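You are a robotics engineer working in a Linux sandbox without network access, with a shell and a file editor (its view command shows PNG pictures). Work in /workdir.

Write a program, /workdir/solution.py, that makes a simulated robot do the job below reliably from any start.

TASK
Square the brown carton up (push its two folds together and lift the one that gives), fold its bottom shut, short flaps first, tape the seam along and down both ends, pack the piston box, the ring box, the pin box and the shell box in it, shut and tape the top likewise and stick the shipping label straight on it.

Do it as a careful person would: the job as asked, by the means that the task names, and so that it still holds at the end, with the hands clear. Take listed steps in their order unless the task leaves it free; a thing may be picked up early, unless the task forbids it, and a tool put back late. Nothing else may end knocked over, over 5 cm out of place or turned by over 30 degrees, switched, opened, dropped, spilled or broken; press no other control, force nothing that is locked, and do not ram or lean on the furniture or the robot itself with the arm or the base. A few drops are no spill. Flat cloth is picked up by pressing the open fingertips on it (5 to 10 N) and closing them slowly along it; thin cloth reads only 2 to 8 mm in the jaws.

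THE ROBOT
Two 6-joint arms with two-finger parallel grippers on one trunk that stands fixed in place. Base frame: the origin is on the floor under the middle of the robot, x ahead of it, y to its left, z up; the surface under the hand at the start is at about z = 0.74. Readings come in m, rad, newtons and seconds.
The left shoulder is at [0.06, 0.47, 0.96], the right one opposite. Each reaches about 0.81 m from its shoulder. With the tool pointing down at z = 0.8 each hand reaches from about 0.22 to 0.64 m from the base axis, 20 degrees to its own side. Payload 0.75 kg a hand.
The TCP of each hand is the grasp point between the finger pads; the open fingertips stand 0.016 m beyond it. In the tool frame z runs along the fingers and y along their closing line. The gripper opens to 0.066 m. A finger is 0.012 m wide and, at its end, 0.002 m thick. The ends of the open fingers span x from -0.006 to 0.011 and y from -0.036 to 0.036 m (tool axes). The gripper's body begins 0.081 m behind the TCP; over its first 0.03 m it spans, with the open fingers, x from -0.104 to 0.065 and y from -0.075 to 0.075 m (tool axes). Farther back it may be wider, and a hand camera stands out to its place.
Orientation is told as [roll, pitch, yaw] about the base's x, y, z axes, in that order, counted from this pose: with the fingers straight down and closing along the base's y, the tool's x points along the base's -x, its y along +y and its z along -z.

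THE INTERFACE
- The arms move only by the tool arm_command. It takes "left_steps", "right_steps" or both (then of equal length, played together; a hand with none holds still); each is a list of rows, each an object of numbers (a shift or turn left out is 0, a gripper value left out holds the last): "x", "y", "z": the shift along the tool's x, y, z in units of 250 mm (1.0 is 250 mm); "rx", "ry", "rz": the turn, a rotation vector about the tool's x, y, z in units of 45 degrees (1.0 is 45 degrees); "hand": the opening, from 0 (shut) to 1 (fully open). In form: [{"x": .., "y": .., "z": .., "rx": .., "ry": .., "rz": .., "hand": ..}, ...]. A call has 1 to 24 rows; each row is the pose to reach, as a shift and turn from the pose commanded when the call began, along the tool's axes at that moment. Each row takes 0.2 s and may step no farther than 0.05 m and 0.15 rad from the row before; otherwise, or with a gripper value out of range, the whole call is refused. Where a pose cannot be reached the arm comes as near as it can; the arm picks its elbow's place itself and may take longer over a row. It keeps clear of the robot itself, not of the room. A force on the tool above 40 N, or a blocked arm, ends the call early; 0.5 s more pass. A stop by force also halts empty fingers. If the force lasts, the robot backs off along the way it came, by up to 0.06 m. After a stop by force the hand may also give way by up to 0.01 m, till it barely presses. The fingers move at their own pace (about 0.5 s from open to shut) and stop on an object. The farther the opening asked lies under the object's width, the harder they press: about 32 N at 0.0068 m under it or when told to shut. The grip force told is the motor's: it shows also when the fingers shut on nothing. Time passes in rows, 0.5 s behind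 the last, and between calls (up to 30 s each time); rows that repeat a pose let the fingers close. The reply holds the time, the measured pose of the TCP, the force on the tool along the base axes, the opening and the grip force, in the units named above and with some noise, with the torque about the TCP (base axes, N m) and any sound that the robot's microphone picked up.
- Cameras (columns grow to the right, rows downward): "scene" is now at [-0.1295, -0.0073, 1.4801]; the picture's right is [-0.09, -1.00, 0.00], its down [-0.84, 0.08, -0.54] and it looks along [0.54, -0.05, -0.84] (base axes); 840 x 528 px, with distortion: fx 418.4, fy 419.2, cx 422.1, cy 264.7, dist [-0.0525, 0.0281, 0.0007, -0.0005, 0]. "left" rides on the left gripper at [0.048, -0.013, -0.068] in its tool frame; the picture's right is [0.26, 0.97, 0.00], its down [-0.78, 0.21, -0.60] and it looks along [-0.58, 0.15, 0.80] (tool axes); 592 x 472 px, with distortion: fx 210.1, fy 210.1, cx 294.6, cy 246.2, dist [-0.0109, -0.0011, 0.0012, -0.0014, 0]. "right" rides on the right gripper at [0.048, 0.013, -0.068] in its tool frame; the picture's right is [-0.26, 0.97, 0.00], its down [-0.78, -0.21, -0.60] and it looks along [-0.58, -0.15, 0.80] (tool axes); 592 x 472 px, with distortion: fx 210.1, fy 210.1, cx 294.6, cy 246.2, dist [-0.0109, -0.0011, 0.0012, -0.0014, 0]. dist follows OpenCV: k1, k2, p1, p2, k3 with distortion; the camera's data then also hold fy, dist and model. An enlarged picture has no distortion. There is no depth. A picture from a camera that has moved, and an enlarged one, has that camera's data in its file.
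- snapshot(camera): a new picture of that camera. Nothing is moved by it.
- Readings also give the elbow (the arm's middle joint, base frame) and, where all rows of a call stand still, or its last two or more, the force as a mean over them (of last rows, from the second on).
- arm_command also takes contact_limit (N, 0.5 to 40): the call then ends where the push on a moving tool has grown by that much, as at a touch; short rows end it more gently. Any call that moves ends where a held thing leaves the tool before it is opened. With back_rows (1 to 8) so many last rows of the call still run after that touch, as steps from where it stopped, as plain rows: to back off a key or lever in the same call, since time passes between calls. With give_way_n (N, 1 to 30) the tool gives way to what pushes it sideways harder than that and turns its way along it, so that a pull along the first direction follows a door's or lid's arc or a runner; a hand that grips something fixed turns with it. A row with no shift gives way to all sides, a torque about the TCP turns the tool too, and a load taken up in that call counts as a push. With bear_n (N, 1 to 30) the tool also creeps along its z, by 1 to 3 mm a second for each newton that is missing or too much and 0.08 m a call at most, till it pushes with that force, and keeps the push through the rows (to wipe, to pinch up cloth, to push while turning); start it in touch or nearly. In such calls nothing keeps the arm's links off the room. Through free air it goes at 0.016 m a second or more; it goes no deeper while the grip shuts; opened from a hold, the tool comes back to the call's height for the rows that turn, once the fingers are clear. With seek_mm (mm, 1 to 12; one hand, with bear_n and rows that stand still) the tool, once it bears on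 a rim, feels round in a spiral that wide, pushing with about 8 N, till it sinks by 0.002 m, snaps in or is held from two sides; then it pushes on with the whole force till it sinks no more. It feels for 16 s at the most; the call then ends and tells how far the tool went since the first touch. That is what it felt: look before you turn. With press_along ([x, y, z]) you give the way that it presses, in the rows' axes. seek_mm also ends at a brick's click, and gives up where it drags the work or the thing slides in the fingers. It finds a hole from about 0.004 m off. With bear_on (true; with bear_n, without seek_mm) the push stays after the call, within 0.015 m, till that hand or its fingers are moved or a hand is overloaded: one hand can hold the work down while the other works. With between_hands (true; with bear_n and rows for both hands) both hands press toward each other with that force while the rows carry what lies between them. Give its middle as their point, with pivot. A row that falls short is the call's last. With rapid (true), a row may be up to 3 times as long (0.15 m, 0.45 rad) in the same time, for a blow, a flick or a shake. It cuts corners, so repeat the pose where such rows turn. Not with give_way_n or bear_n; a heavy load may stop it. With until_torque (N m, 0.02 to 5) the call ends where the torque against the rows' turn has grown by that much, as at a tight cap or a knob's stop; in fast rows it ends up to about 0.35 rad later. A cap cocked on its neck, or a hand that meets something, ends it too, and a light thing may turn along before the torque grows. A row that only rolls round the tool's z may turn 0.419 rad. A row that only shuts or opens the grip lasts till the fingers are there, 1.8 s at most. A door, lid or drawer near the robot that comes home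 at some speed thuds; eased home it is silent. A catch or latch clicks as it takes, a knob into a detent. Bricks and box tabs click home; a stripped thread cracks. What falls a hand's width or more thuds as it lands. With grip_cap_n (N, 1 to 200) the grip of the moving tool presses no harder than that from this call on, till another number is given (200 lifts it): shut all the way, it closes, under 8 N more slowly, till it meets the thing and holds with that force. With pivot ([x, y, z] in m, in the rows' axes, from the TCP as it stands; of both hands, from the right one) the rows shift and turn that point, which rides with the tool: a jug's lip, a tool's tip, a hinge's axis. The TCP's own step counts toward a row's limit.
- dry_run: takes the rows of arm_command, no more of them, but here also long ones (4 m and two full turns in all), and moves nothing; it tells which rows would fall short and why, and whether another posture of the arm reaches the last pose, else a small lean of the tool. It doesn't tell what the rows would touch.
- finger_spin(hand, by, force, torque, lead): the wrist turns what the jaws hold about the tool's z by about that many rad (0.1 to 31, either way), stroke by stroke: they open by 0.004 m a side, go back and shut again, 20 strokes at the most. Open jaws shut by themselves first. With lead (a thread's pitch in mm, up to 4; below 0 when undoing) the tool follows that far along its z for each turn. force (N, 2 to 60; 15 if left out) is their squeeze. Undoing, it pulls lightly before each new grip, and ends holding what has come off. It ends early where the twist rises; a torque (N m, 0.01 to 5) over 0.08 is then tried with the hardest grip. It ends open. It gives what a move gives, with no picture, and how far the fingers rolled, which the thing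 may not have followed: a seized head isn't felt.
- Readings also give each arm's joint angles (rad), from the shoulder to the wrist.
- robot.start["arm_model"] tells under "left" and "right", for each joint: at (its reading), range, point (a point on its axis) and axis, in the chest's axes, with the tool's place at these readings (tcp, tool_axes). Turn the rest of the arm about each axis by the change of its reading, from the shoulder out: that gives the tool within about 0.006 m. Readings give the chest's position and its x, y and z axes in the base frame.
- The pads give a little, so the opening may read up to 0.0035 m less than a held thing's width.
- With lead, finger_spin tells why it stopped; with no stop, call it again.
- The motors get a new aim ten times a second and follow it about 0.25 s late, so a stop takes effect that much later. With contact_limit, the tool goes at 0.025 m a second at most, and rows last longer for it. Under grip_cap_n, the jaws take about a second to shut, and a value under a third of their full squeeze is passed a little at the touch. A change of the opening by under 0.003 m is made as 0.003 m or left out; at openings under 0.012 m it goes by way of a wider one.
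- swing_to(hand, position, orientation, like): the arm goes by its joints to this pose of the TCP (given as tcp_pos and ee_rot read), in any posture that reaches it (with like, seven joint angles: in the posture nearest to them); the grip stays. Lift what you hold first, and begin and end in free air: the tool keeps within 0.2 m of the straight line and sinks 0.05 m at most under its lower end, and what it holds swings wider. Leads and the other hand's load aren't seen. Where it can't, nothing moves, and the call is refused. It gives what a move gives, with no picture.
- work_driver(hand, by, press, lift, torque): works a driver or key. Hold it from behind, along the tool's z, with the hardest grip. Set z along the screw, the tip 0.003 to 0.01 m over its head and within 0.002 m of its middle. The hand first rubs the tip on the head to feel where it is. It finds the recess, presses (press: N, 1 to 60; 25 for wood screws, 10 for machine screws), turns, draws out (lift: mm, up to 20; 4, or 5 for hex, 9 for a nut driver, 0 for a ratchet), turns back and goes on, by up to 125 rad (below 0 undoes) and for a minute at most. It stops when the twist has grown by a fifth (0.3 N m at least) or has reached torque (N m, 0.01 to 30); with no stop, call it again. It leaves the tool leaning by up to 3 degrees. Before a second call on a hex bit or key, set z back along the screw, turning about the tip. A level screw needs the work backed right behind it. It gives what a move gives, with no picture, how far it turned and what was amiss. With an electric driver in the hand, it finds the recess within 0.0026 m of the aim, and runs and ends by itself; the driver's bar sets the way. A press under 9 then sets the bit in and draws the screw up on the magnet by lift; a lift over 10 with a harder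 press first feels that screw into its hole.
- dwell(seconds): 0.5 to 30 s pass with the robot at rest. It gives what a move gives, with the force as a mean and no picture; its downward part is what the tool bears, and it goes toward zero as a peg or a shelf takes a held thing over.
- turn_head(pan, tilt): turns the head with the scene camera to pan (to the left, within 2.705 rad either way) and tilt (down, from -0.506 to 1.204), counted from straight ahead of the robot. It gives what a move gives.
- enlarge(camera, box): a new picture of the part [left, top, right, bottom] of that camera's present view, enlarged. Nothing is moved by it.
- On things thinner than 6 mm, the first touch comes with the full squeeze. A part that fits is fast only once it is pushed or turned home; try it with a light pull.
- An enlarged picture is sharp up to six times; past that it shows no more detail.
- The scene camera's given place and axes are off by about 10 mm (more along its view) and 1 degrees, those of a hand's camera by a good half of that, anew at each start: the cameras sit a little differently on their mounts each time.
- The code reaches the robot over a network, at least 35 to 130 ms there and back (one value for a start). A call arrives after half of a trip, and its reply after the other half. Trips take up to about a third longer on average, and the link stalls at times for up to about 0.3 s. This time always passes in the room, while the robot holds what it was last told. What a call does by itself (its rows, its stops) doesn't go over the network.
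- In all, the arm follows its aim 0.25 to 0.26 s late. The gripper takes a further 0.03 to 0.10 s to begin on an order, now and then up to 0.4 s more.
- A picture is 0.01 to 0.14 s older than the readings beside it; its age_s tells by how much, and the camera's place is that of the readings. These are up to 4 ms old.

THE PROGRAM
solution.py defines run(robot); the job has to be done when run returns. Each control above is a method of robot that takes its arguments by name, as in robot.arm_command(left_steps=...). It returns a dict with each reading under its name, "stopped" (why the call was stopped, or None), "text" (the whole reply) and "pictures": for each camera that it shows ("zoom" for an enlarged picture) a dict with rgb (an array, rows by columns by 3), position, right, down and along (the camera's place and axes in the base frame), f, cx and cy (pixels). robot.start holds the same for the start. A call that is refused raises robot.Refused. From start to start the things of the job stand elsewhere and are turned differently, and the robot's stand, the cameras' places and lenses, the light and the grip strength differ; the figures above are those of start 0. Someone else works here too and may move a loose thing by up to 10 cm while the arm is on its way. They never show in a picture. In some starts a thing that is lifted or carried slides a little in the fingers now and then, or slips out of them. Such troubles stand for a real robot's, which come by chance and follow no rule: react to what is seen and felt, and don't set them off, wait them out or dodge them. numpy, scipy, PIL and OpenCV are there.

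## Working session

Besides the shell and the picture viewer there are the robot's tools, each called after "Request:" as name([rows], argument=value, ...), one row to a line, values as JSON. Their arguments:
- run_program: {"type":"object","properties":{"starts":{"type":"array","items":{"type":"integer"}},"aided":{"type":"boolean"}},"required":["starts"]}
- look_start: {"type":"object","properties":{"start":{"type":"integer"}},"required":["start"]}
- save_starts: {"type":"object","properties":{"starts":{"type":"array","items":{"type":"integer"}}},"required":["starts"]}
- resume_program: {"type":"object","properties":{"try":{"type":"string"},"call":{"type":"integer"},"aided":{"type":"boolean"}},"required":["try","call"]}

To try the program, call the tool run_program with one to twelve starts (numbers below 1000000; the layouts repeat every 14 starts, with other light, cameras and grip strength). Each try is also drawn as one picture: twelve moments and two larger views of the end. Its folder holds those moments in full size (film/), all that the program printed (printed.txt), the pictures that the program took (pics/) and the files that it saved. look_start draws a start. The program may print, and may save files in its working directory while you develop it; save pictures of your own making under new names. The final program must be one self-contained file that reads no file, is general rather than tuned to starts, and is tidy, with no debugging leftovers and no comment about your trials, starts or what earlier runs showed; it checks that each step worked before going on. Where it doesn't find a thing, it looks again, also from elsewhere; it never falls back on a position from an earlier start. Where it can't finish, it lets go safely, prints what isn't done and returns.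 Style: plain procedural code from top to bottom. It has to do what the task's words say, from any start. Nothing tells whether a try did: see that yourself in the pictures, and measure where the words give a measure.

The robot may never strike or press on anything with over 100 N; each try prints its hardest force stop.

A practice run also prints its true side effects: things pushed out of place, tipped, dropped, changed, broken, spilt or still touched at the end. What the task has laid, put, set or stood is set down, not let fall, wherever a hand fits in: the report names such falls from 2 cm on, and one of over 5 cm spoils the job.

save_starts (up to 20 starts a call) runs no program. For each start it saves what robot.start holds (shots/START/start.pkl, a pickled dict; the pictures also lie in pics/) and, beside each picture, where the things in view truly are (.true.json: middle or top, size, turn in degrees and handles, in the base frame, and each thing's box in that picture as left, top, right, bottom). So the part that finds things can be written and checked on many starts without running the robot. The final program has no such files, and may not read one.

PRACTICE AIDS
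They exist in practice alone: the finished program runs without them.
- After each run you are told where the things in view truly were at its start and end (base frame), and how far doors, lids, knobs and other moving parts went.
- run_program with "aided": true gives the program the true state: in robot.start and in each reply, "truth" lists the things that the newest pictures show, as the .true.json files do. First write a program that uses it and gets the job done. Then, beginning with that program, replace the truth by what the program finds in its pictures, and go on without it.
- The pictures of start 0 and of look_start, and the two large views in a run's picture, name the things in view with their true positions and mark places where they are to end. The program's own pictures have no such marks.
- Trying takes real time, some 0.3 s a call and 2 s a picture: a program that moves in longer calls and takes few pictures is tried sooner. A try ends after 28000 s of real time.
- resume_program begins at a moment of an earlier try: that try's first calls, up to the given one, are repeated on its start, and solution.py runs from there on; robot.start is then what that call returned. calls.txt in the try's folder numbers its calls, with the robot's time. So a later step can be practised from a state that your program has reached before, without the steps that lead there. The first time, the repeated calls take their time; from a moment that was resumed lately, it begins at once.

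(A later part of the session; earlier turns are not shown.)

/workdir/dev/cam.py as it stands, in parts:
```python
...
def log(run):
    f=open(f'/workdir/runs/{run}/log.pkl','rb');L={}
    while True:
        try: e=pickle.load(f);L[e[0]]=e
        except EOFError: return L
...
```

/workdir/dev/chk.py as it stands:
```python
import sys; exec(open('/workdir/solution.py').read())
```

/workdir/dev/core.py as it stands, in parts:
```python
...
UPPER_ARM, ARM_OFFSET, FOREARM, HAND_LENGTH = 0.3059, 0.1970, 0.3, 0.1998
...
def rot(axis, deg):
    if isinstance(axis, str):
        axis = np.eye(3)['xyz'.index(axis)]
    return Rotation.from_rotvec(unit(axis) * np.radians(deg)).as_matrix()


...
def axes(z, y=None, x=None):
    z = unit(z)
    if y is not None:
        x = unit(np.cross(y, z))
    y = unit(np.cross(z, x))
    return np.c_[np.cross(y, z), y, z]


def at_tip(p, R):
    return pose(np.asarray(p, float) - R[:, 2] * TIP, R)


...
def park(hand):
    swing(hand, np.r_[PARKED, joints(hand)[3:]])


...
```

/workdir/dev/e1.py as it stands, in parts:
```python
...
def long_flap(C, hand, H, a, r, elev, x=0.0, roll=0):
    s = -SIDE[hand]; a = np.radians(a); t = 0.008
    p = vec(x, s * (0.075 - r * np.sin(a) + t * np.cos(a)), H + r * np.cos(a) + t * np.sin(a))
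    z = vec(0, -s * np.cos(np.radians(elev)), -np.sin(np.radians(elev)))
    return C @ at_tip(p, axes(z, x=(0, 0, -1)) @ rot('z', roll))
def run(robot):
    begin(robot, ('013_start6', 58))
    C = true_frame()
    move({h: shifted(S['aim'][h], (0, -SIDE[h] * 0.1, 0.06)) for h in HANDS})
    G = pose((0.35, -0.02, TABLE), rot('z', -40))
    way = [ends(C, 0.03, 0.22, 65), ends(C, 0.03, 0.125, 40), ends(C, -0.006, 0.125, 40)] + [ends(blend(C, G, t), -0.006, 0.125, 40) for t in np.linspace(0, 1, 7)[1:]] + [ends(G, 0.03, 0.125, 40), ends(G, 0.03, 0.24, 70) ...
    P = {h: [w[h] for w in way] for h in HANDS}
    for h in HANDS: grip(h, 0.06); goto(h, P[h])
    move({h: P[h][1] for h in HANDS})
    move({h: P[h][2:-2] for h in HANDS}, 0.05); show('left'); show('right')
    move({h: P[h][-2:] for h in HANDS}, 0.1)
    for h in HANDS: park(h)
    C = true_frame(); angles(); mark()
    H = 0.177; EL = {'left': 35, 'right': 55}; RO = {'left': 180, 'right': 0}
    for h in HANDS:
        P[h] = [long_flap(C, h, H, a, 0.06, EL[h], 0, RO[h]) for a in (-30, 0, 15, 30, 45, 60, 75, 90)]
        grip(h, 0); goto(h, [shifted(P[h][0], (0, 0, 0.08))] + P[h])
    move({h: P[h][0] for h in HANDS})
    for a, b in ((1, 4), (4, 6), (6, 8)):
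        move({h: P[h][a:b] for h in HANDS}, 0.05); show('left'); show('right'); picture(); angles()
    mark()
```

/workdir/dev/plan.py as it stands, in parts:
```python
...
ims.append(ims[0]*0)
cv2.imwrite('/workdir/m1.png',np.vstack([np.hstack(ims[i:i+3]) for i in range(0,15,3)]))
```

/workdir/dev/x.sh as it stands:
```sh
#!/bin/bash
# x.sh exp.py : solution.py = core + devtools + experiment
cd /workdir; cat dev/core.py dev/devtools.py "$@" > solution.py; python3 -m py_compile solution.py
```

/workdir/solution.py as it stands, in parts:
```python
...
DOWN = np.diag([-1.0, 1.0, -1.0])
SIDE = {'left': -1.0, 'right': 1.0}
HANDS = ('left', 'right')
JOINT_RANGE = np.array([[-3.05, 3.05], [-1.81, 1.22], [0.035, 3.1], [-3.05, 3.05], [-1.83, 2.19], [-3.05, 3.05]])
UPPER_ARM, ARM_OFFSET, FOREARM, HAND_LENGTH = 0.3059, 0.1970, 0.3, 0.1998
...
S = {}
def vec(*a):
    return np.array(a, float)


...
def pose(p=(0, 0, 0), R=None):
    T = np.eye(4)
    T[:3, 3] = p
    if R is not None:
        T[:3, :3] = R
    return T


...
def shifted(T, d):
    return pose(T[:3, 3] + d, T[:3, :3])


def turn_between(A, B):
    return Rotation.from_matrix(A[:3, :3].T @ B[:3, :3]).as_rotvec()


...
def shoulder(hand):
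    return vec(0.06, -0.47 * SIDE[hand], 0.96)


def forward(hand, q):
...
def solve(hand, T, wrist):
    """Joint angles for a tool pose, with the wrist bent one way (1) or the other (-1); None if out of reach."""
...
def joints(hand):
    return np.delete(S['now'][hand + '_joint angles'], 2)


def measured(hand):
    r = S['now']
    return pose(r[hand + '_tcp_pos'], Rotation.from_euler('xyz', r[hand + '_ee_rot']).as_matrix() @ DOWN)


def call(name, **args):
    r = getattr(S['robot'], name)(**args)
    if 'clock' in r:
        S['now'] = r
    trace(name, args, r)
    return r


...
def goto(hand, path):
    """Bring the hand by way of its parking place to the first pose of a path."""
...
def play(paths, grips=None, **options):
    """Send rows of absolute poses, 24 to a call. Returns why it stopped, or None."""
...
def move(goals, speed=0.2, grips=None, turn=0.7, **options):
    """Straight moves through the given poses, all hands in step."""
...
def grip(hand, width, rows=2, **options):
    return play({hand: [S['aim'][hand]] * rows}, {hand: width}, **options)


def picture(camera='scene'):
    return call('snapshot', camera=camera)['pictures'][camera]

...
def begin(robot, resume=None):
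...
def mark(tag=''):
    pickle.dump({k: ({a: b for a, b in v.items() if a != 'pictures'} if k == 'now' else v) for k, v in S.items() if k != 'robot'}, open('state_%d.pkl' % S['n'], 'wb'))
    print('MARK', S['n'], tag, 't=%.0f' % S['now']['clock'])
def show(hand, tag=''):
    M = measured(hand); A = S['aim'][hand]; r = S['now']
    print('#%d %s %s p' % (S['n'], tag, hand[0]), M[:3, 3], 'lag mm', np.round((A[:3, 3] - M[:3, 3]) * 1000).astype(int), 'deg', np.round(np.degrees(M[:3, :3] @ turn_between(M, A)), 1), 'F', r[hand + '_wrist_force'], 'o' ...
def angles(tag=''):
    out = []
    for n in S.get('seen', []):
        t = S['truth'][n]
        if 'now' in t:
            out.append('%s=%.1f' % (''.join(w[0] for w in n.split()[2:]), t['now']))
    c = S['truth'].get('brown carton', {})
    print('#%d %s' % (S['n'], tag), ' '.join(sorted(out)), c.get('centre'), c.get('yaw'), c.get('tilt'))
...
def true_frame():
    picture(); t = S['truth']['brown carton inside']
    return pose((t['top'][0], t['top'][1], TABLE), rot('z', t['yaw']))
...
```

```bash
cd /workdir; cat > dev/mock.py <<'E'
#!/usr/bin/env python3
"""mock.py : run solution.py on an ideal kinematic robot (resume state + frozen truth) to catch reach errors"""
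import sys, os, pickle, numpy as np
os.makedirs('/tmp/mock', exist_ok=True); os.chdir('/tmp/mock')
if os.path.exists('log.pkl'): os.remove('log.pkl')
G = {}; exec(compile(open('/workdir/solution.py').read(), 'solution.py', 'exec'), G); globals().update({k: v for k, v in G.items() if not k.startswith('__')})
for n in ('show', 'angles', 'zoom', 'hzoom', 'trace', 'mark'): G[n] = lambda *a, **k: None
class Mock:
    class Refused(Exception): pass
    start = {}
    q = None
    def init(s):
        if s.q is None:
            s.q = {h: joints(h) for h in HANDS}; s.T = {h: S['aim'][h] for h in HANDS}; s.r = dict(S['now']); s.n = 0; s.rows = 0
    def reply(s):
        r = dict(s.r); r['stopped'] = None; r['text'] = ''; r.pop('truth', None); s.n += 1
        for h in HANDS:
            r[h + '_tcp_pos'] = s.T[h][:3, 3]; r[h + '_ee_rot'] = Rotation.from_matrix(s.T[h][:3, :3] @ DOWN).as_euler('xyz'); r[h + '_joint angles'] = np.insert(s.q[h], 2, 0)
        return r
    def arm_command(s, **a):
        s.init()
        for h in HANDS:
            if h + '_steps' not in a: continue
            T0 = s.T[h]; bad = None
            for i, w in enumerate(a[h + '_steps']):
                T = T0 @ pose(vec(*[w.get(k, 0) for k in 'xyz']) * .25, Rotation.from_rotvec(vec(*[w.get('r' + k, 0) for k in 'xyz']) * np.pi / 4).as_matrix())
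                if np.linalg.norm(T[:3, 3] - s.T[h][:3, 3]) > .05 or np.linalg.norm(turn_between(s.T[h], T)) > .15: bad = 'row too long'
                q = solve(h, T, np.sign(s.q[h][4])); s.T[h] = T
                if q is None: bad = 'out of reach %.3f' % np.linalg.norm(T[:3, 3] - T[:3, 2] * HAND_LENGTH - shoulder(h)); continue
                q = np.unwrap([s.q[h], q], axis=0)[1]
                if np.any(q < JOINT_RANGE[:, 0]) or np.any(q > JOINT_RANGE[:, 1]): bad = 'limit %s' % np.degrees(q).round()
                elif np.abs(q - s.q[h]).max() > .5: bad = 'fast %s' % np.degrees(q).round()
                s.q[h] = q
            if bad:
                import traceback; print('  !!', h, bad, [f.lineno for f in traceback.extract_stack() if f.filename == 'solution.py'])
        return s.reply()
    def swing_to(s, hand, position, orientation, like):
        s.init(); s.q[hand] = np.delete(like, 2); s.T[hand] = forward(hand, s.q[hand]); return s.reply()
    def snapshot(s, camera): return {'pictures': {camera: None}, 'text': ''}
    def __getattr__(s, n): return lambda **a: (s.init(), s.reply())[1]
m = Mock(); G['run'](m); print('mock ok, calls', m.n)
E
chmod +x dev/mock.py; python3 - <<'E'
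s=open('/workdir/dev/e1.py').read()
a=s.index('def run')
s=s[:a]+'''def run(robot):
    begin(robot, ('015_start6', 78))
    C = true_frame(); P = {}
    H = 0.177; EL = {'left': 35, 'right': 55}; RO = {'left': 180, 'right': 0}
    for h in HANDS:
        P[h] = [long_flap(C, h, H, a, 0.06, EL[h], 0, RO[h]) for a in (-20, 0, 15, 30, 45, 60, 75, 90)]
        grip(h, 0); goto(h, [shifted(P[h][0], (0, -SIDE[h] * 0.04, 0.04))] + P[h])
    move({h: P[h][0] for h in HANDS})
    for a, b in ((1, 4), (4, 6), (6, 8)):
        move({h: P[h][a:b] for h in HANDS}, 0.05); show('left'); show('right'); picture(); angles()
    mark()
'''
open('/workdir/dev/e1.py','w').write(s)
E
dev/x.sh dev/e1.py; dev/mock.py
```

```text
mock ok, calls 16
```

Request:
resume_program(try="015_start6", call=78, aided=true)

```text
start 6: the program ran to its end; ended at 122 s after 20 calls; force stops 0; side effects: pk carton back bottom is still touched; pk carton front bottom is still touched; pk carton does not stay where it was left; picture: runs/016_start6/film.png
truly, at the start (base frame, m): brown carton middle [0.415, 0.035, 0.742], turned -90.0 degrees; piston box middle [0.56, 0.275, 0.766], turned -33.0 degrees; brown carton inside top [0.37, 0.035, 0.818], turned -90.0 degrees; ring box middle [0.335, 0.339, 0.75], turned -177.0 degrees; pin box middle [0.611, 0.187, 0.752], turned -18.0 degrees; shell box middle [0.448, 0.37, 0.754], turned -120.0 degrees; shipping label middle [0.615, -0.31, 0.815], turned -90.0 degrees; brown carton back bottom flap middle [0.326, -0.115, 0.751], turned to 0.0 degrees (shut 90.0, open 0.0); brown carton back wall middle [0.415, -0.115, 0.751], turned to 178.0 degrees (shut 90.0, open 0.0); brown carton front bottom flap middle [0.326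, 0.035, 0.742], turned to 0.0 degrees (shut 90.0, open 0.0); brown carton left bottom flap middle [0.33, 0.065, 0.748], turned to 0.0 degrees (shut 90.0, open 0.0); brown carton left wall middle [0.415, 0.065, 0.748], turned to 2.0 degrees (shut 90.0, open 0.0); brown carton back top flap middle [0.504, -0.115, 0.751], turned to 0.0 degrees (shut 90.0, open 0.0); brown carton front top flap middle [0.504, 0.035, 0.742], turned to 0.0 degrees (shut 90.0, open 0.0); brown carton left top flap middle [0.5, 0.065, 0.748], turned to 0.0 degrees (shut 90.0, open 0.0); label feeder middle [0.641, -0.31, 0.777], turned -90.0 degrees
truly, at the end (base frame, m): brown carton middle [0.316, -0.04, 0.871], turned -52.0 degrees; piston box middle [0.56, 0.275, 0.766], turned -33.0 degrees; brown carton inside top [0.378, 0.007, 0.913], turned -52.0 degrees; ring box middle [0.335, 0.339, 0.75], turned -177.0 degrees; pin box middle [0.611, 0.187, 0.752], turned -18.0 degrees; shell box middle [0.448, 0.37, 0.754], turned -120.0 degrees; shipping label middle [0.615, -0.31, 0.815], turned -90.0 degrees; brown carton front bottom flap middle [0.321, -0.037, 0.959], turned to 5.2 degrees (shut 90.0, open 0.0); brown carton back bottom flap middle [0.435, 0.051, 0.954], turned to 9.2 degrees (shut 90.0, open 0.0); brown carton back wall middle [0.438, 0.053, 0.866], turned to 90.3 degrees (shut 90.0, open 0.0); brown carton right bottom flap middle [0.421, -0.048, 0.925], turned to 74.9 degrees (shut 90.0, open 0.0); brown carton left bottom flap middle [0.336, 0.063, 0.925], turned to 74.6 degrees (shut 90.0, open 0.0); brown carton right wall middle [0.442, -0.078, 0.868], turned to 89.7 degrees (shut 90.0, open 0.0); brown carton left wall middle [0.312, 0.091, 0.868], turned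 to 89.7 degrees (shut 90.0, open 0.0); brown carton front top flap middle [0.313, -0.043, 0.782], turned to -1.1 degrees (shut 90.0, open 0.0); brown carton back top flap middle [0.432, 0.048, 0.777], turned to 7.0 degrees (shut 90.0, open 0.0)
truly, parts that move: brown carton back bottom flap turns from 90 (shut) to 0 (open) degrees: 0 at the start, 0 to 10.8 on the way, 9.2 at the end; brown carton back wall turns from 90 (shut) to 0 (open) degrees: 178 at the start, 90.1 to 178 on the way, 90.3 at the end; brown carton front bottom flap turns from 90 (shut) to 0 (open) degrees: 0 at the start, -1.5 to 10.6 on the way, 5.2 at the end; brown carton left bottom flap turns from 90 (shut) to 0 (open) degrees: 0 at the start, 0 to 74.9 on the way, 74.6 at the end; brown carton left wall turns from 90 (shut) to 0 (open) degrees: 2 at the start, 2 to 89.9 on the way, 89.7 at the end; brown carton back top flap turns from 90 (shut) to 0 (open) degrees: 0 at the start, 0 to 13.5 on the way, 7 at the end; brown carton front top flap turns from 90 (shut) to 0 (open) degrees: 0 at the start, -4.3 to 1.8 on the way, -1.1 at the end; brown carton left top flap turns from 90 (shut) to 0 (open) degrees: 0 at the start, 0 to 0 on the way, -0 at the end
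#93  l p [0.423 0.05  0.963] lag mm [-22 -19  20] deg [-1.8 -0.9 -2.7] F [19.0, 8.8, 3.3] o 0.0 21.6
#93  r p [ 0.3   -0.063  0.977] lag mm [12  5  9] deg [ 1.6 -1.4 -0.3] F [-15.8, -18.2, 2.6] o 0.0 19.8
#94  bbf=10.5 btf=3.1 bw=90.1 fbf=10.6 ftf=-0.9 lbf=74.6 lw=89.9 rbf=74.8 rw=89.9 [0.305, -0.063, 0.866] -47.0 90
#95  l p [0.442 0.062 0.961] lag mm [-59 -48   2] deg [-0.7  0.6 -7.6] F [24.1, 16.8, 13.0] o 0.0 21.5
#95  r p [ 0.309 -0.044  0.957] lag mm [20  4 11] deg [ 2.4 -2.2 -0.9] F [-21.7, -21.1, 5.0] o 0.0 19.6
#96  bbf=10.8 btf=13.5 bw=90.1 fbf=10.6 ftf=-4.3 lbf=74.9 lw=89.9 rbf=75.0 rw=89.9 [0.319, -0.046, 0.866] -50.0 91
  #97 arm_command STOPPED: row 1 (left hand): the arm was blocked (hand on something outside); the command
#97  l p [0.446 0.064 0.961] lag mm [0 0 0] deg [0. 0. 0.] F [1.8, 2.7, 3.0] o 0.0 21.8
#97  r p [ 0.308 -0.044  0.955] lag mm [0 0 0] deg [0. 0. 0.] F [-3.2, -2.8, 0.1] o 0.0 19.3
#98  bbf=9.3 btf=7.0 bw=90.3 fbf=5.2 ftf=-1.1 lbf=74.7 lw=89.7 rbf=74.9 rw=89.7 [0.316, -0.04, 0.871] -52.0 92
MARK 98  t=122
```

```bash
cd /workdir; python3 - <<'E'
s=open('/workdir/dev/e1.py').read()
a=s.index('def run')
s=s[:a]+'''def straddle(C, hand, u, z, tilt=10, lean=6):
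    s = SIDE[hand]
    R = rot('x', lean) @ rot('y', s * tilt) @ axes((0, 0, -1), x=(0, -1, 0))
    return C @ at_tip((s * (0.105 + u), 0.005, z), R)
def run(robot):
    begin(robot, ('015_start6', 78))
    C = true_frame(); H = 0.174
    way = [(-0.017, H + 0.07), (-0.017, H + 0.015), (-0.014, H - 0.036), (0.0, H - 0.036)]
    P = {h: [straddle(C, h, *w) for w in way] for h in HANDS}
    for h in HANDS: grip(h, 0.066); goto(h, P[h])
    move({h: P[h][1:3] for h in HANDS}, 0.05); show('left'); show('right'); picture(); angles()
    for w in (0.04, 0.024, 0.018, 0.015):
        move({h: [straddle(C, h, 0.009 - w / 2, H - 0.036)] * 4 for h in HANDS}, 0.05, {h: w for h in HANDS}); show('left'); show('right'); picture(); angles()
    move({h: [P[h][2]] * 3 for h in HANDS}, 0.03, {h: 0.066 for h in HANDS})
    move({h: P[h][0] for h in HANDS}, 0.08); picture(); angles()
    for h in HANDS: park(h)
    C = true_frame(); angles(); mark()
    H = 0.177; EL = {'left': 35, 'right': 55}; RO = {'left': 180, 'right': 0}
    for h in HANDS:
        P[h] = [long_flap(C, h, H, a, 0.06, EL[h], 0, RO[h]) for a in (-20, 0, 15, 30, 45, 60, 75, 90)]
        grip(h, 0); goto(h, [shifted(P[h][0], (0, -SIDE[h] * 0.04, 0.04))] + P[h])
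    move({h: P[h][0] for h in HANDS})
    for a, b in ((1, 4), (4, 6), (6, 8)):
        move({h: P[h][a:b] for h in HANDS}, 0.05); show('left'); show('right'); picture(); angles()
    mark()
'''
open('/workdir/dev/e1.py','w').write(s)
E
dev/x.sh dev/e1.py; dev/mock.py
```

```text
mock ok, calls 31
```

Request:
resume_program(try="015_start6", call=78, aided=true)

```text
start 6: the program ran to its end; ended at 147 s after 42 calls; force stops 0; side effects: pk carton back bottom is still touched; pk carton front bottom is still touched; picture: runs/017_start6/film.png
truly, at the start (base frame, m): brown carton middle [0.415, 0.035, 0.742], turned -90.0 degrees; piston box middle [0.56, 0.275, 0.766], turned -33.0 degrees; brown carton inside top [0.37, 0.035, 0.818], turned -90.0 degrees; ring box middle [0.335, 0.339, 0.75], turned -177.0 degrees; pin box middle [0.611, 0.187, 0.752], turned -18.0 degrees; shell box middle [0.448, 0.37, 0.754], turned -120.0 degrees; shipping label middle [0.615, -0.31, 0.815], turned -90.0 degrees; brown carton back bottom flap middle [0.326, -0.115, 0.751], turned to 0.0 degrees (shut 90.0, open 0.0); brown carton back wall middle [0.415, -0.115, 0.751], turned to 178.0 degrees (shut 90.0, open 0.0); brown carton front bottom flap middle [0.326, 0.035, 0.742], turned to 0.0 degrees (shut 90.0, open 0.0); brown carton left bottom flap middle [0.33, 0.065, 0.748], turned to 0.0 degrees (shut 90.0, open 0.0); brown carton left wall middle [0.415, 0.065, 0.748], turned to 2.0 degrees (shut 90.0, open 0.0); brown carton back top flap middle [0.504, -0.115, 0.751], turned to 0.0 degrees (shut 90.0, open 0.0); brown carton front top flap middle [0.504, 0.035, 0.742], turned to 0.0 degrees (shut 90.0, open 0.0); brown carton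 left top flap middle [0.5, 0.065, 0.748], turned to 0.0 degrees (shut 90.0, open 0.0); label feeder middle [0.641, -0.31, 0.777], turned -90.0 degrees
truly, at the end (base frame, m): brown carton middle [0.287, -0.076, 0.866], turned -48.0 degrees; piston box middle [0.56, 0.275, 0.766], turned -33.0 degrees; brown carton inside top [0.344, -0.025, 0.911], turned -48.0 degrees; ring box middle [0.335, 0.339, 0.75], turned -177.0 degrees; pin box middle [0.611, 0.187, 0.752], turned -18.0 degrees; shell box middle [0.448, 0.37, 0.754], turned -120.0 degrees; shipping label middle [0.615, -0.31, 0.815], turned -90.0 degrees; brown carton back bottom flap middle [0.378, -0.004, 0.926], turned to 76.4 degrees (shut 90.0, open 0.0); brown carton front bottom flap middle [0.315, -0.051, 0.916], turned to 90.7 degrees (shut 90.0, open 0.0); brown carton back wall middle [0.406, 0.021, 0.866], turned to 92.7 degrees (shut 90.0, open 0.0); brown carton left bottom flap middle [0.299, 0.024, 0.903], turned to 104.8 degrees (shut 90.0, open 0.0); brown carton right bottom flap middle [0.394, -0.079, 0.903], turned to 104.8 degrees (shut 90.0, open 0.0); brown carton left wall middle [0.276, 0.053, 0.866], turned to 87.3 degrees (shut 90.0, open 0.0); brown carton back top flap middle [0.408, 0.023, 0.778], turned to -3.0 degrees (shut 90.0, open 0.0); brown carton front top flap middle [0.292, -0.072, 0.777], turned to 8.8 degrees (shut 90.0, open 0.0); brown carton left top flap middle [0.276, 0.053, 0.781], turned to -0.0 degrees (shut 90.0, open 0.0)
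truly, parts that move: brown carton back bottom flap turns from 90 (shut) to 0 (open) degrees: 0 at the start, 0 to 76.4 on the way, 76.4 at the end; brown carton back wall turns from 90 (shut) to 0 (open) degrees: 178 at the start, 90.1 to 178 on the way, 92.7 at the end; brown carton front bottom flap turns from 90 (shut) to 0 (open) degrees: 0 at the start, -1.4 to 90.7 on the way, 90.7 at the end; brown carton left bottom flap turns from 90 (shut) to 0 (open) degrees: 0 at the start, 0 to 169.6 on the way, 104.8 at the end; brown carton left wall turns from 90 (shut) to 0 (open) degrees: 2 at the start, 2 to 89.9 on the way, 87.3 at the end; brown carton back top flap turns from 90 (shut) to 0 (open) degrees: 0 at the start, -3 to 0.5 on the way, -3 at the end; brown carton front top flap turns from 90 (shut) to 0 (open) degrees: 0 at the start, 0 to 8.8 on the way, 8.8 at the end; brown carton left top flap turns from 90 (shut) to 0 (open) degrees: 0 at the start, 0 to 0 on the way, -0 at the end
, -3.4, 4.6] o 0.0403 0.5
#94  r p [ 0.421 -0.077  0.892] lag mm [ 5 -4  1] deg [-0.1 -0.2 -0.1] F [-1.6, 0.8, 3.2] o 0.0403 0.9
#95  bbf=0.0 bw=90.6 fbf=-1.4 lbf=141.0 ltf=-0.0 lw=89.4 rbf=134.5 rtf=-0.0 rw=89.4 [0.3, -0.069, 0.866] -45.0 90
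  #96 arm_command STOPPED: row 3 (right hand): the held thing left the tool; the commanded pose is now the
#96  l p [0.284 0.063 0.881] lag mm [0 0 0] deg [0. 0. 0.] F [0.2, -1.5, 1.4] o 0.0248 1.6
#96  r p [ 0.425 -0.083  0.89 ] lag mm [0 0 0] deg [0. 0. 0.] F [-0.5, 1.1, 1.2] o 0.0231 1.9
#97  bbf=0.1 bw=91.4 fbf=-1.4 lbf=164.1 ltf=-0.0 lw=88.6 rbf=152.8 rtf=-0.0 rw=88.6 [0.298, -0.067, 0.866] -46.0 90
#98  l p [0.283 0.064 0.886] lag mm [-2  0  8] deg [-0.7 -0.1 -0.2] F [4.5, -8.0, -1.0] o 0.0182 1.3
#98  r p [ 0.426 -0.084  0.891] lag mm [ 7 -5  3] deg [ 0.1 -0.7 -0.2] F [-3.6, 2.8, -0.8] o 0.0168 2.1
#99  bbf=0.3 bw=93.4 fbf=-1.4 lbf=167.5 ltf=-0.0 lw=86.6 rbf=161.1 rtf=-0.0 rw=86.6 [0.296, -0.064, 0.87] -46.0 90
#100  l p [0.282 0.064 0.886] lag mm [-2  0  8] deg [-0.6 -0.  -0.1] F [4.2, -5.2, -1.9] o 0.0158 1.6
#100  r p [ 0.427 -0.084  0.891] lag mm [ 8 -6  3] deg [ 0.1 -0.6 -0.2] F [-2.6, 2.3, -1.1] o 0.0145 2.1
#101  bbf=0.3 bw=93.4 fbf=-1.4 lbf=169.6 ltf=-0.0 lw=86.6 rbf=164.5 rtf=-0.0 rw=86.6 [0.295, -0.064, 0.87] -45.0 90
#104  bbf=0.3 bw=92.7 fbf=-1.4 lbf=105.5 ltf=-0.0 lw=87.3 rbf=105.9 rtf=-0.0 rw=87.3 [0.297, -0.066, 0.866] -46.0 90
#107  bbf=0.3 fbf=-1.4 lbf=105.5 rbf=105.9 rw=87.3 [0.297, -0.066, 0.866] -46.0 90
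MARK 107  t=132
#115  l p [0.412 0.046 0.958] lag mm [-14 -13  25] deg [-1.9 -1.7 -1.6] F [13.7, 1.1, 2.3] o 0.0 19.4
#115  r p [ 0.303 -0.06   0.979] lag mm [5 4 7] deg [ 1.1 -0.6  0. ] F [-7.9, -9.1, 0.4] o 0.0 21.7
#116  bbf=15.2 btf=0.2 bw=92.7 fbf=24.6 ftf=1.1 lbf=104.9 lw=87.3 rbf=105.1 rw=87.3 [0.297, -0.066, 0.866] -46.0 90
#117  l p [0.398 0.029 0.949] lag mm [-18 -14  14] deg [-1.5 -0.9 -1.7] F [11.1, 4.8, 4.6] o 0.0 20.1
#117  r p [ 0.321 -0.043  0.959] lag mm [5 5 8] deg [ 1.5 -0.7  0.1] F [-7.2, -10.4, 3.1] o 0.0 21.5
#118  bbf=43.7 btf=-1.3 bw=92.7 fbf=63.0 ftf=2.7 lbf=104.9 ltf=-0.0 lw=87.3 rbf=105.1 rw=87.3 [0.295, -0.069, 0.866] -48.0 90
#119  l p [0.384 0.014 0.934] lag mm [-11  -7   1] deg [-0.1 -0.3 -1.2] F [8.1, 2.1, 8.7] o 0.0 19.2
#119  r p [ 0.331 -0.032  0.938] lag mm [3 2 0] deg [ 0.3 -0.1 -0.2] F [-5.4, -6.4, 6.7] o 0.0 22.0
#120  bbf=76.4 btf=-3.0 bw=92.7 fbf=90.7 ftf=8.8 lbf=104.8 ltf=-0.0 lw=87.3 rbf=104.8 rw=87.3 [0.287, -0.076, 0.866] -48.0 90
MARK 120  t=147
```

```bash
cd /workdir
cat > dev/e2.py <<'E'
def run(robot):
    begin(robot)
    rng = np.random.default_rng(1)
    move({h: shifted(S['aim'][h], (0, -SIDE[h] * 0.1, 0.05)) for h in HANDS})
    q = {h: solve(h, S['aim'][h], 1) for h in HANDS}
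    lo = vec(0.0, -0.5, 0.6, -1.6, 0.35, -2); hi = vec(1.2, 1.15, 2.3, 1.6, 1.8, 2)
    for i in range(70):
        to = {}
        for h in HANDS:
            while True:
                c = q[h] + rng.normal(size=6) * rng.choice([0.05, 0.2, 0.4])
                Ts = [forward(h, q[h] + (c - q[h]) * t) for t in (0.5, 1)]
                if np.all(c > lo) and np.all(c < hi) and all(T[2, 3] > 0.9 and -SIDE[h] * T[1, 3] > 0.17 and 0.27 < T[0, 3] < 0.62 and T[2, 2] < -0.3 for T in Ts): break
            to[h] = c
        n = max(2, int(max(np.abs(to[h] - q[h]).sum() for h in HANDS) / 0.07) + 1)
        n = min(n, 48)
        play({h: [forward(h, q[h] + (to[h] - q[h]) * (k + 1) / n) for k in range(n)] for h in HANDS})
        q = to
        if i % 10 == 0: call('dwell', seconds=2)
E
dev/x.sh dev/e2.py
```

```text
(no output)
```

Request:
run_program(starts=[6,3])

```text
start 6: the program ran to its end; ended at 267 s after 90 calls; force stops 0; side effects: none; picture: runs/018_start6/film.png
truly, at the start (base frame, m): brown carton middle [0.415, 0.035, 0.742], turned -90.0 degrees; piston box middle [0.56, 0.275, 0.766], turned -33.0 degrees; brown carton inside top [0.37, 0.035, 0.818], turned -90.0 degrees; ring box middle [0.335, 0.339, 0.75], turned -177.0 degrees; pin box middle [0.611, 0.187, 0.752], turned -18.0 degrees; shell box middle [0.448, 0.37, 0.754], turned -120.0 degrees; shipping label middle [0.615, -0.31, 0.815], turned -90.0 degrees; brown carton back bottom flap middle [0.326, -0.115, 0.751], turned to 0.0 degrees (shut 90.0, open 0.0); brown carton back wall middle [0.415, -0.115, 0.751], turned to 178.0 degrees (shut 90.0, open 0.0); brown carton front bottom flap middle [0.326, 0.035, 0.742], turned to 0.0 degrees (shut 90.0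, open 0.0); brown carton left bottom flap middle [0.33, 0.065, 0.748], turned to 0.0 degrees (shut 90.0, open 0.0); brown carton left wall middle [0.415, 0.065, 0.748], turned to 2.0 degrees (shut 90.0, open 0.0); brown carton back top flap middle [0.504, -0.115, 0.751], turned to 0.0 degrees (shut 90.0, open 0.0); brown carton front top flap middle [0.504, 0.035, 0.742], turned to 0.0 degrees (shut 90.0, open 0.0); brown carton left top flap middle [0.5, 0.065, 0.748], turned to 0.0 degrees (shut 90.0, open 0.0); label feeder middle [0.641, -0.31, 0.777], turned -90.0 degrees
truly, at the end (base frame, m): brown carton middle [0.415, 0.035, 0.742], turned -90.0 degrees; piston box middle [0.56, 0.275, 0.766], turned -33.0 degrees; brown carton inside top [0.37, 0.035, 0.818], turned -90.0 degrees; ring box middle [0.335, 0.339, 0.75], turned -177.0 degrees; pin box middle [0.611, 0.187, 0.752], turned -18.0 degrees; shell box middle [0.448, 0.37, 0.754], turned -120.0 degrees; shipping label middle [0.615, -0.31, 0.815], turned -90.0 degrees; label feeder middle [0.641, -0.31, 0.777], turned -90.0 degrees; red tape gun middle [0.429, -0.436, 0.769], turned 10.0 degrees; brown carton back top flap middle [0.504, -0.115, 0.751], turned to 0.0 degrees (shut 90.0, open 0.0); brown carton left bottom flap middle [0.33, 0.065, 0.748], turned to 0.0 degrees (shut 90.0, open 0.0); brown carton left wall middle [0.415, 0.065, 0.748], turned to 2.0 degrees (shut 90.0, open 0.0); brown carton back wall middle [0.415, -0.115, 0.751], turned to 178.0 degrees (shut 90.0, open 0.0); brown carton front bottom flap middle [0.326, 0.035, 0.742], turned to 0.0 degrees (shut 90.0, open 0.0); brown carton left top flap middle [0.5, 0.065, 0.748], turned to 0.0 degrees (shut 90.0, open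 0.0); brown carton back bottom flap middle [0.326, -0.115, 0.751], turned to 0.0 degrees (shut 90.0, open 0.0)
truly, parts that move: brown carton back bottom flap turns from 90 (shut) to 0 (open) degrees: 0 at the start, 0 to 0 on the way, 0 at the end; brown carton back wall turns from 90 (shut) to 0 (open) degrees: 178 at the start, 178 to 178 on the way, 178 at the end; brown carton front bottom flap turns from 90 (shut) to 0 (open) degrees: 0 at the start, 0 to 0 on the way, 0 at the end; brown carton left bottom flap turns from 90 (shut) to 0 (open) degrees: 0 at the start, 0 to 0 on the way, 0 at the end; brown carton left wall turns from 90 (shut) to 0 (open) degrees: 2 at the start, 2 to 2 on the way, 2 at the end; brown carton back top flap turns from 90 (shut) to 0 (open) degrees: 0 at the start, 0 to 0 on the way, 0 at the end; brown carton front top flap turns from 90 (shut) to 0 (open) degrees: 0 at the start, 0 to 0 on the way, 0 at the end; brown carton left top flap turns from 90 (shut) to 0 (open) degrees: 0 at the start, 0 to 0 on the way, 0 at the end

start 3: the program ran to its end; ended at 246 s after 84 calls; force stops 0; side effects: none; picture: runs/018_start3/film.png
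truly, at the start (base frame, m): brown carton middle [0.331, -0.148, 0.742], turned -105.0 degrees; piston box middle [0.435, 0.152, 0.766], turned 135.0 degrees; brown carton inside top [0.288, -0.136, 0.818], turned -105.0 degrees; ring box middle [0.569, -0.17, 0.75], turned 78.0 degrees; pin box middle [0.333, 0.093, 0.752], turned 121.0 degrees; shell box middle [0.428, 0.054, 0.754], turned 77.0 degrees; shipping label middle [0.586, -0.512, 0.815], turned -116.0 degrees; brown carton left wall middle [0.339, -0.119, 0.748], turned to 2.0 degrees (shut 90.0, open 0.0); brown carton left bottom flap middle [0.257, -0.097, 0.748], turned to 0.0 degrees (shut 90.0, open 0.0); brown carton left top flap middle [0.421, -0.141, 0.748], turned to 0.0 degrees (shut 90.0, open 0.0); brown carton back top flap middle [0.379, -0.316, 0.751], turned to 0.0 degrees (shut 90.0, open 0.0); brown carton back wall middle [0.293, -0.293, 0.751], turned to 178.0 degrees (shut 90.0, open 0.0); brown carton front bottom flap middle [0.246, -0.125, 0.742], turned to 0.0 degrees (shut 90.0, open 0.0); brown carton front top flap middle [0.417, -0.171, 0.742], turned to 0.0 degrees (shut 90.0, open 0.0); brown carton back bottom flap middle [0.207, -0.27, 0.751], turned to 0.0 degrees (shut 90.0, open 0.0); red tape gun middle [0.329, -0.636, 0.769], turned 10.0 degrees
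truly, at the end (base frame, m): brown carton middle [0.331, -0.148, 0.742], turned -105.0 degrees; piston box middle [0.435, 0.152, 0.766], turned 135.0 degrees; brown carton inside top [0.288, -0.136, 0.818], turned -105.0 degrees; ring box middle [0.569, -0.17, 0.75], turned 78.0 degrees; pin box middle [0.333, 0.093, 0.752], turned 121.0 degrees; shell box middle [0.428, 0.054, 0.754], turned 77.0 degrees; shipping label middle [0.586, -0.512, 0.815], turned -116.0 degrees; brown carton back top flap middle [0.379, -0.316, 0.751], turned to 0.0 degrees (shut 90.0, open 0.0); brown carton back wall middle [0.293, -0.293, 0.751], turned to 178.0 degrees (shut 90.0, open 0.0); brown carton front top flap middle [0.417, -0.171, 0.742], turned to 0.0 degrees (shut 90.0, open 0.0); brown carton left top flap middle [0.421, -0.141, 0.748], turned to 0.0 degrees (shut 90.0, open 0.0); brown carton back bottom flap middle [0.207, -0.27, 0.751], turned to 0.0 degrees (shut 90.0, open 0.0); brown carton left wall middle [0.339, -0.119, 0.748], turned to 2.0 degrees (shut 90.0, open 0.0); label feeder middle [0.609, -0.523, 0.777], turned -116.0 degrees; red tape gun middle [0.329, -0.636, 0.769], turned 10.0 degrees; brown carton front bottom flap middle [0.246, -0.125, 0.742], turned to 0.0 degrees (shut 90.0, open 0.0)
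truly, parts that move: brown carton left wall turns from 90 (shut) to 0 (open) degrees: 2 at the start, 2 to 2 on the way, 2 at the end; brown carton left bottom flap turns from 90 (shut) to 0 (open) degrees: 0 at the start, 0 to 0 on the way, 0 at the end; brown carton left top flap turns from 90 (shut) to 0 (open) degrees: 0 at the start, 0 to 0 on the way, 0 at the end; brown carton back top flap turns from 90 (shut) to 0 (open) degrees: 0 at the start, 0 to 0 on the way, 0 at the end; brown carton back wall turns from 90 (shut) to 0 (open) degrees: 178 at the start, 178 to 178 on the way, 178 at the end; brown carton front bottom flap turns from 90 (shut) to 0 (open) degrees: 0 at the start, 0 to 0 on the way, 0 at the end; brown carton front top flap turns from 90 (shut) to 0 (open) degrees: 0 at the start, 0 to 0 on the way, 0 at the end; brown carton back bottom flap turns from 90 (shut) to 0 (open) degrees: 0 at the start, 0 to 0 on the way, 0 at the end
```

```bash
cd /workdir; cat > dev/fric.py <<'E'
import sys; sys.path.insert(0,'/workdir/dev')
exec(open('/workdir/dev/core.py').read())
from cam import log
import matplotlib; matplotlib.use('Agg'); import matplotlib.pyplot as plt
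fig,ax=plt.subplots(4,6,figsize=(19,11)); row=0
def levers(h,q):
    T=forward(h,q); w=T[:3,3]-T[:3,2]*HAND_LENGTH
    out=[]
    for j in range(6):
        d=np.zeros(6); d[j]=1e-4
        def pe(q):
            T=forward(h,q); a=q[1]+ARM_OFFSET
            ez=UPPER_ARM*np.cos(a); wz=ez+FOREARM*np.cos(q[1]+q[2])
            return np.array([ez,wz-ez,T[2,2]])
        out.append((pe(q+d)-pe(q))/1e-4)
    return np.array(out)
D=[]
for run in sys.argv[1:]:
    L=log(run); ns=sorted(L)
    for h in HANDS:
        R=[]
        for a,b in zip(ns,ns[1:]):
            if L[a][1]!='arm_command': continue
            qc=solve(h,L[b][4][h],1); q0=solve(h,L[a][4][h],1); qm=np.delete(L[a][3][h+'_joint angles'],2)
            R.append((qc-qm,qc-q0,levers(h,qm),qm))
        e=np.degrees([r[0] for r in R]); dq=np.degrees([r[1] for r in R]); lv=np.array([r[2] for r in R])
        D.append((e,dq,lv))
        for j in range(6):
            g=lv[:,j]@np.array([1.9,1.2,0.09])*9.81
            ax[row,j].scatter(g if j in(1,2,3,4) else dq[:,j],e[:,j],c=np.clip(dq[:,j],-4,4),cmap='coolwarm',s=14); ax[row,j].grid(); ax[row,j].set_title('%s %s j%d'%(run,h,j+1))
        row+=1
plt.tight_layout(); plt.savefig('/workdir/m1.png',dpi=80)
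E
python3 dev/fric.py 018_start6 018_start3
```

```text
Traceback (most recent call last):
  File "/workdir/dev/fric.py", line 4, in <module>
    import matplotlib; matplotlib.use('Agg'); import matplotlib.pyplot as plt
    ^^^^^^^^^^^^^^^^^
ModuleNotFoundError: No module named 'matplotlib'
```

View /workdir/m1.png

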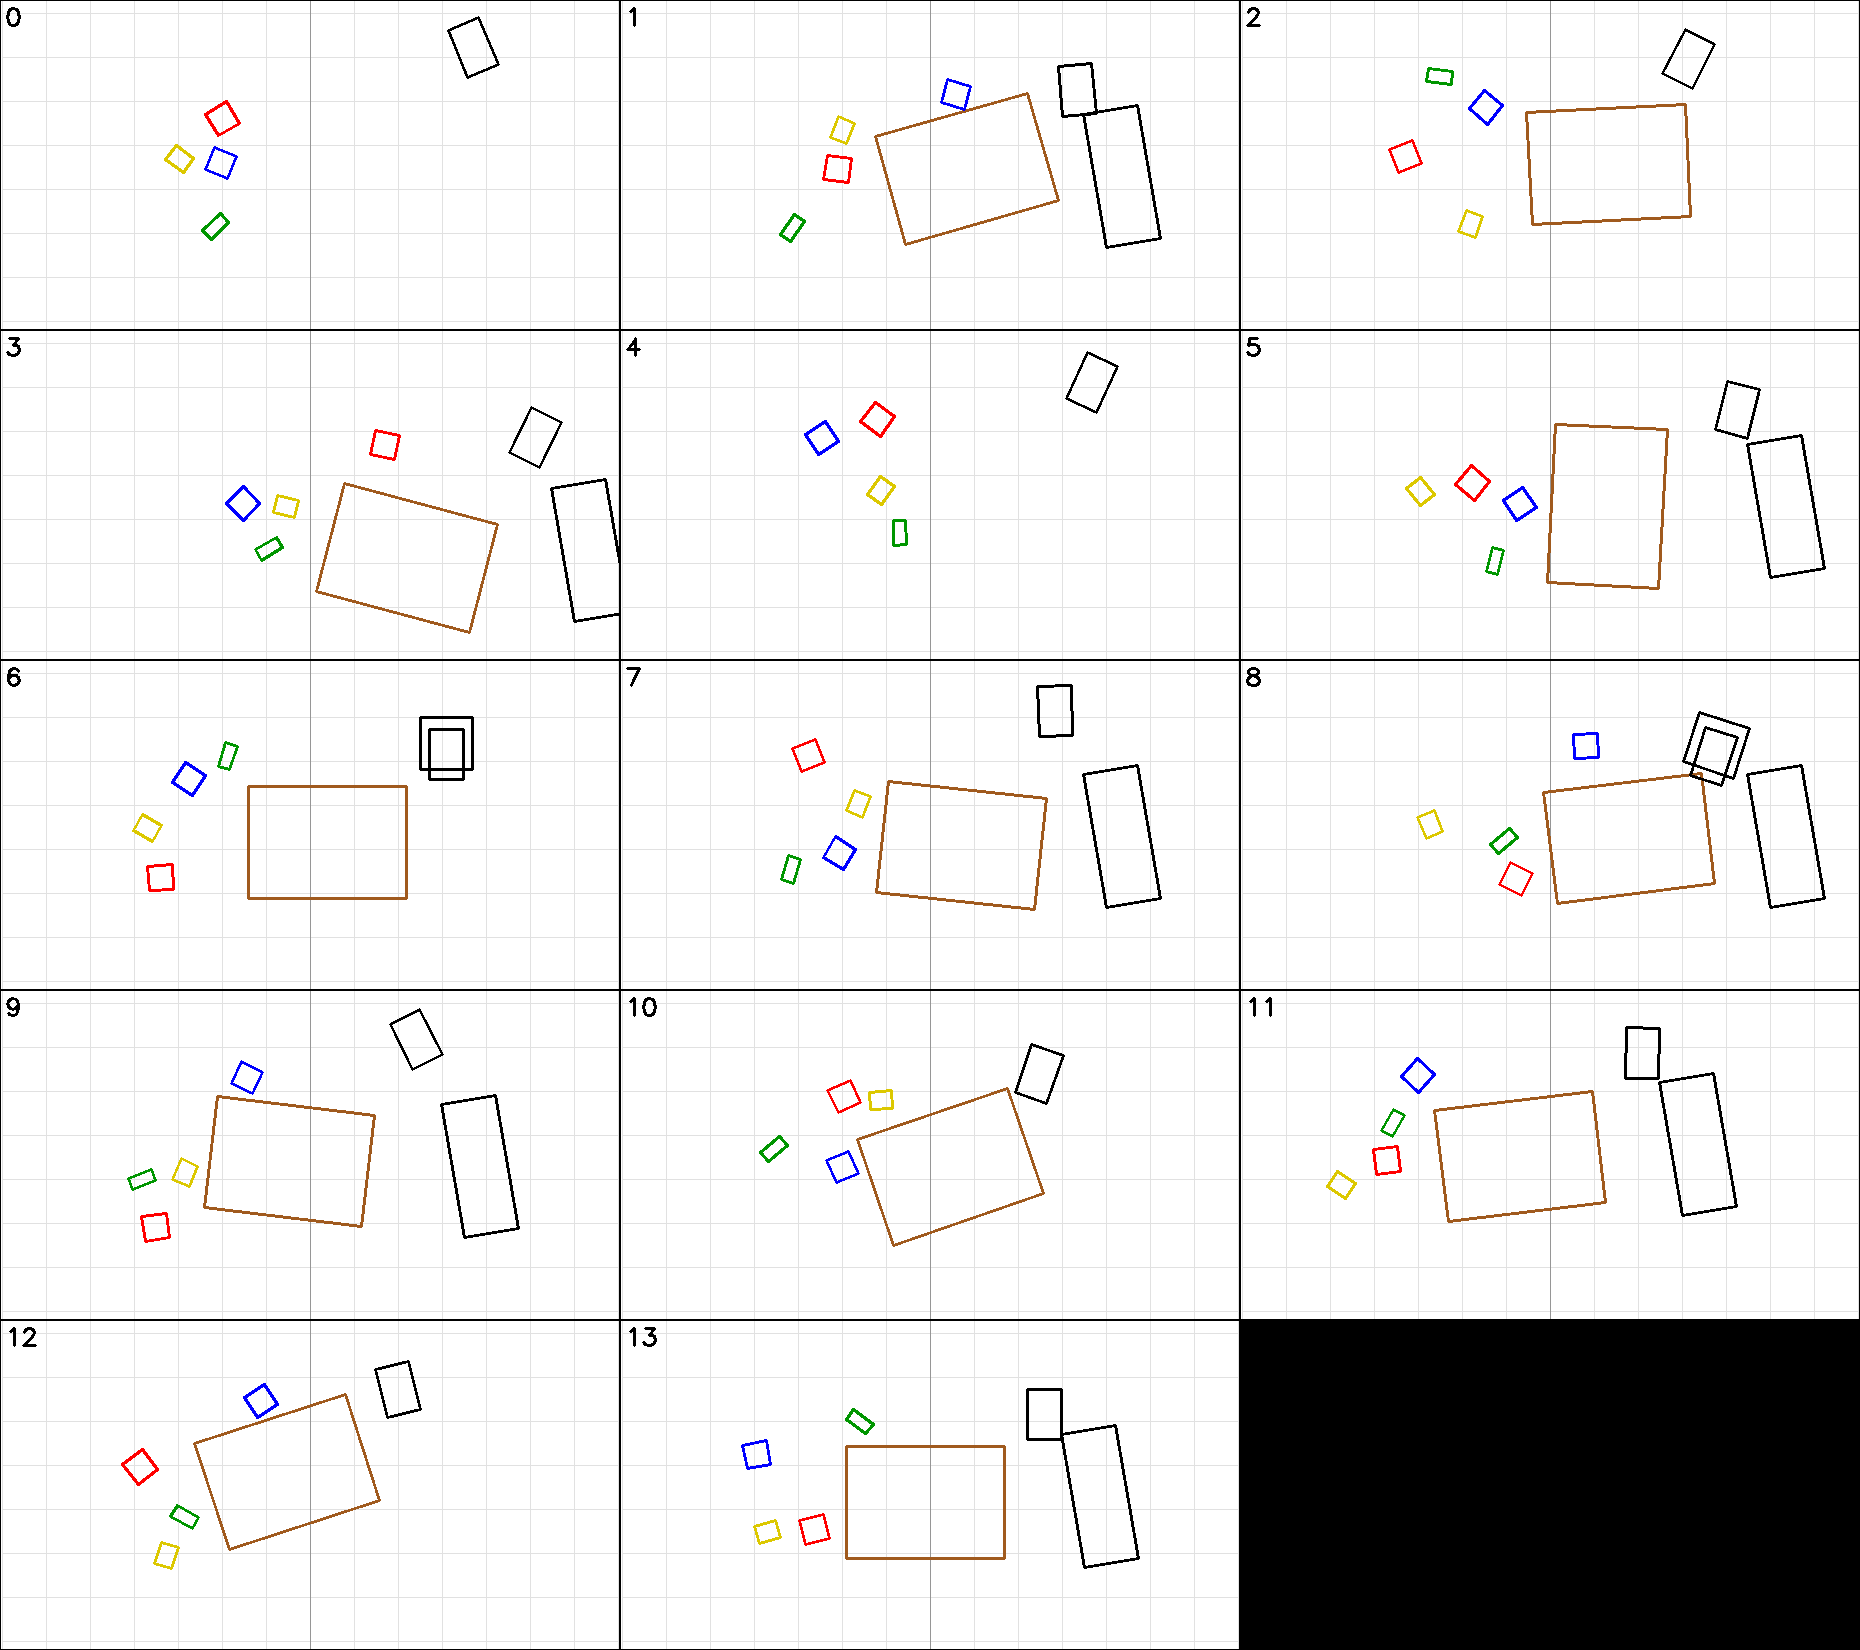

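```bash
cd /workdir; python3 - <<'E'
s=open('dev/fric.py').read()
s=s.replace("import matplotlib; matplotlib.use('Agg'); import matplotlib.pyplot as plt\nfig,ax=plt.subplots(4,6,figsize=(19,11)); row=0\n","np.set_printoptions(precision=2,suppress=True,linewidth=200)\n")
a=s.index("        for j in range(6):\n            g=")
s=s[:a]+'''        out=[]
        for j in range(6):
            g=lv[:,j]@np.array([1.9,1.2,0.09])*9.81
            for sg in (1,-1):
                m=dq[:,j]*sg>3
                A=np.c_[np.ones(m.sum()),g[m]] if j in(1,2,3,4) else np.ones((m.sum(),1))
                c=np.linalg.lstsq(A,e[m,j],rcond=None)[0]
                out.append('j%d%s %s sd%.2f'%(j+1,'+-'[sg<0],c,np.std(e[m,j]-A@c)))
        print(run,h,' | '.join(out))
'''
open('dev/fric.py','w').write(s)
E
python3 dev/fric.py 018_start6 018_start3
```

```text
018_start6 left j1+ [0.11] sd0.25 | j1- [-0.03] sd0.26 | j2+ [0.95 0.09] sd0.20 | j2- [0.13 0.3 ] sd0.19 | j3+ [0.75 0.04] sd0.23 | j3- [0.69 0.31] sd0.31 | j4+ [0.43 0.77] sd0.35 | j4- [-0.12  0.54] sd0.28 | j5+ [0.25 0.17] sd0.25 | j5- [-0.41  0.3 ] sd0.25 | j6+ [0.28] sd0.24 | j6- [-0.1] sd0.25
018_start6 right j1+ [0.79] sd0.69 | j1- [0.68] sd0.81 | j2+ [1.78 0.13] sd0.16 | j2- [0.57 0.25] sd0.31 | j3+ [-0.58 -0.14] sd0.46 | j3- [-1.45 -0.2 ] sd0.47 | j4+ [-1.11 -1.52] sd0.63 | j4- [-2.04 -1.88] sd0.82 | j5+ [0.72 0.24] sd0.36 | j5- [-0.17 -0.29] sd0.34 | j6+ [0.46] sd0.43 | j6- [0.06] sd0.35
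018_start3 left j1+ [0.82] sd0.52 | j1- [1.34] sd2.49 | j2+ [1.63 0.13] sd0.20 | j2- [0.97 0.36] sd0.28 | j3+ [-2.52 -0.8 ] sd0.38 | j3- [-3.49 -0.82] sd0.41 | j4+ [-1.06  0.05] sd0.41 | j4- [-3.79 -3.6 ] sd1.62 | j5+ [ 0.72 -0.4 ] sd0.37 | j5- [ 0.17 -0.08] sd0.45 | j6+ [0.35] sd0.35 | j6- [-0.08] sd0.23
018_start3 right j1+ [0.16] sd0.18 | j1- [-0.15] sd0.26 | j2+ [0.69 0.06] sd0.14 | j2- [-0.03  0.27] sd0.12 | j3+ [0.56 0.01] sd0.21 | j3- [0.57 0.25] sd0.22 | j4+ [-0.01 -0.61] sd0.17 | j4- [-0.26  0.01] sd0.41 | j5+ [0.11 0.09] sd0.18 | j5- [-0.41  0.15] sd0.18 | j6+ [0.19] sd0.28 | j6- [-0.01] sd0.29
```

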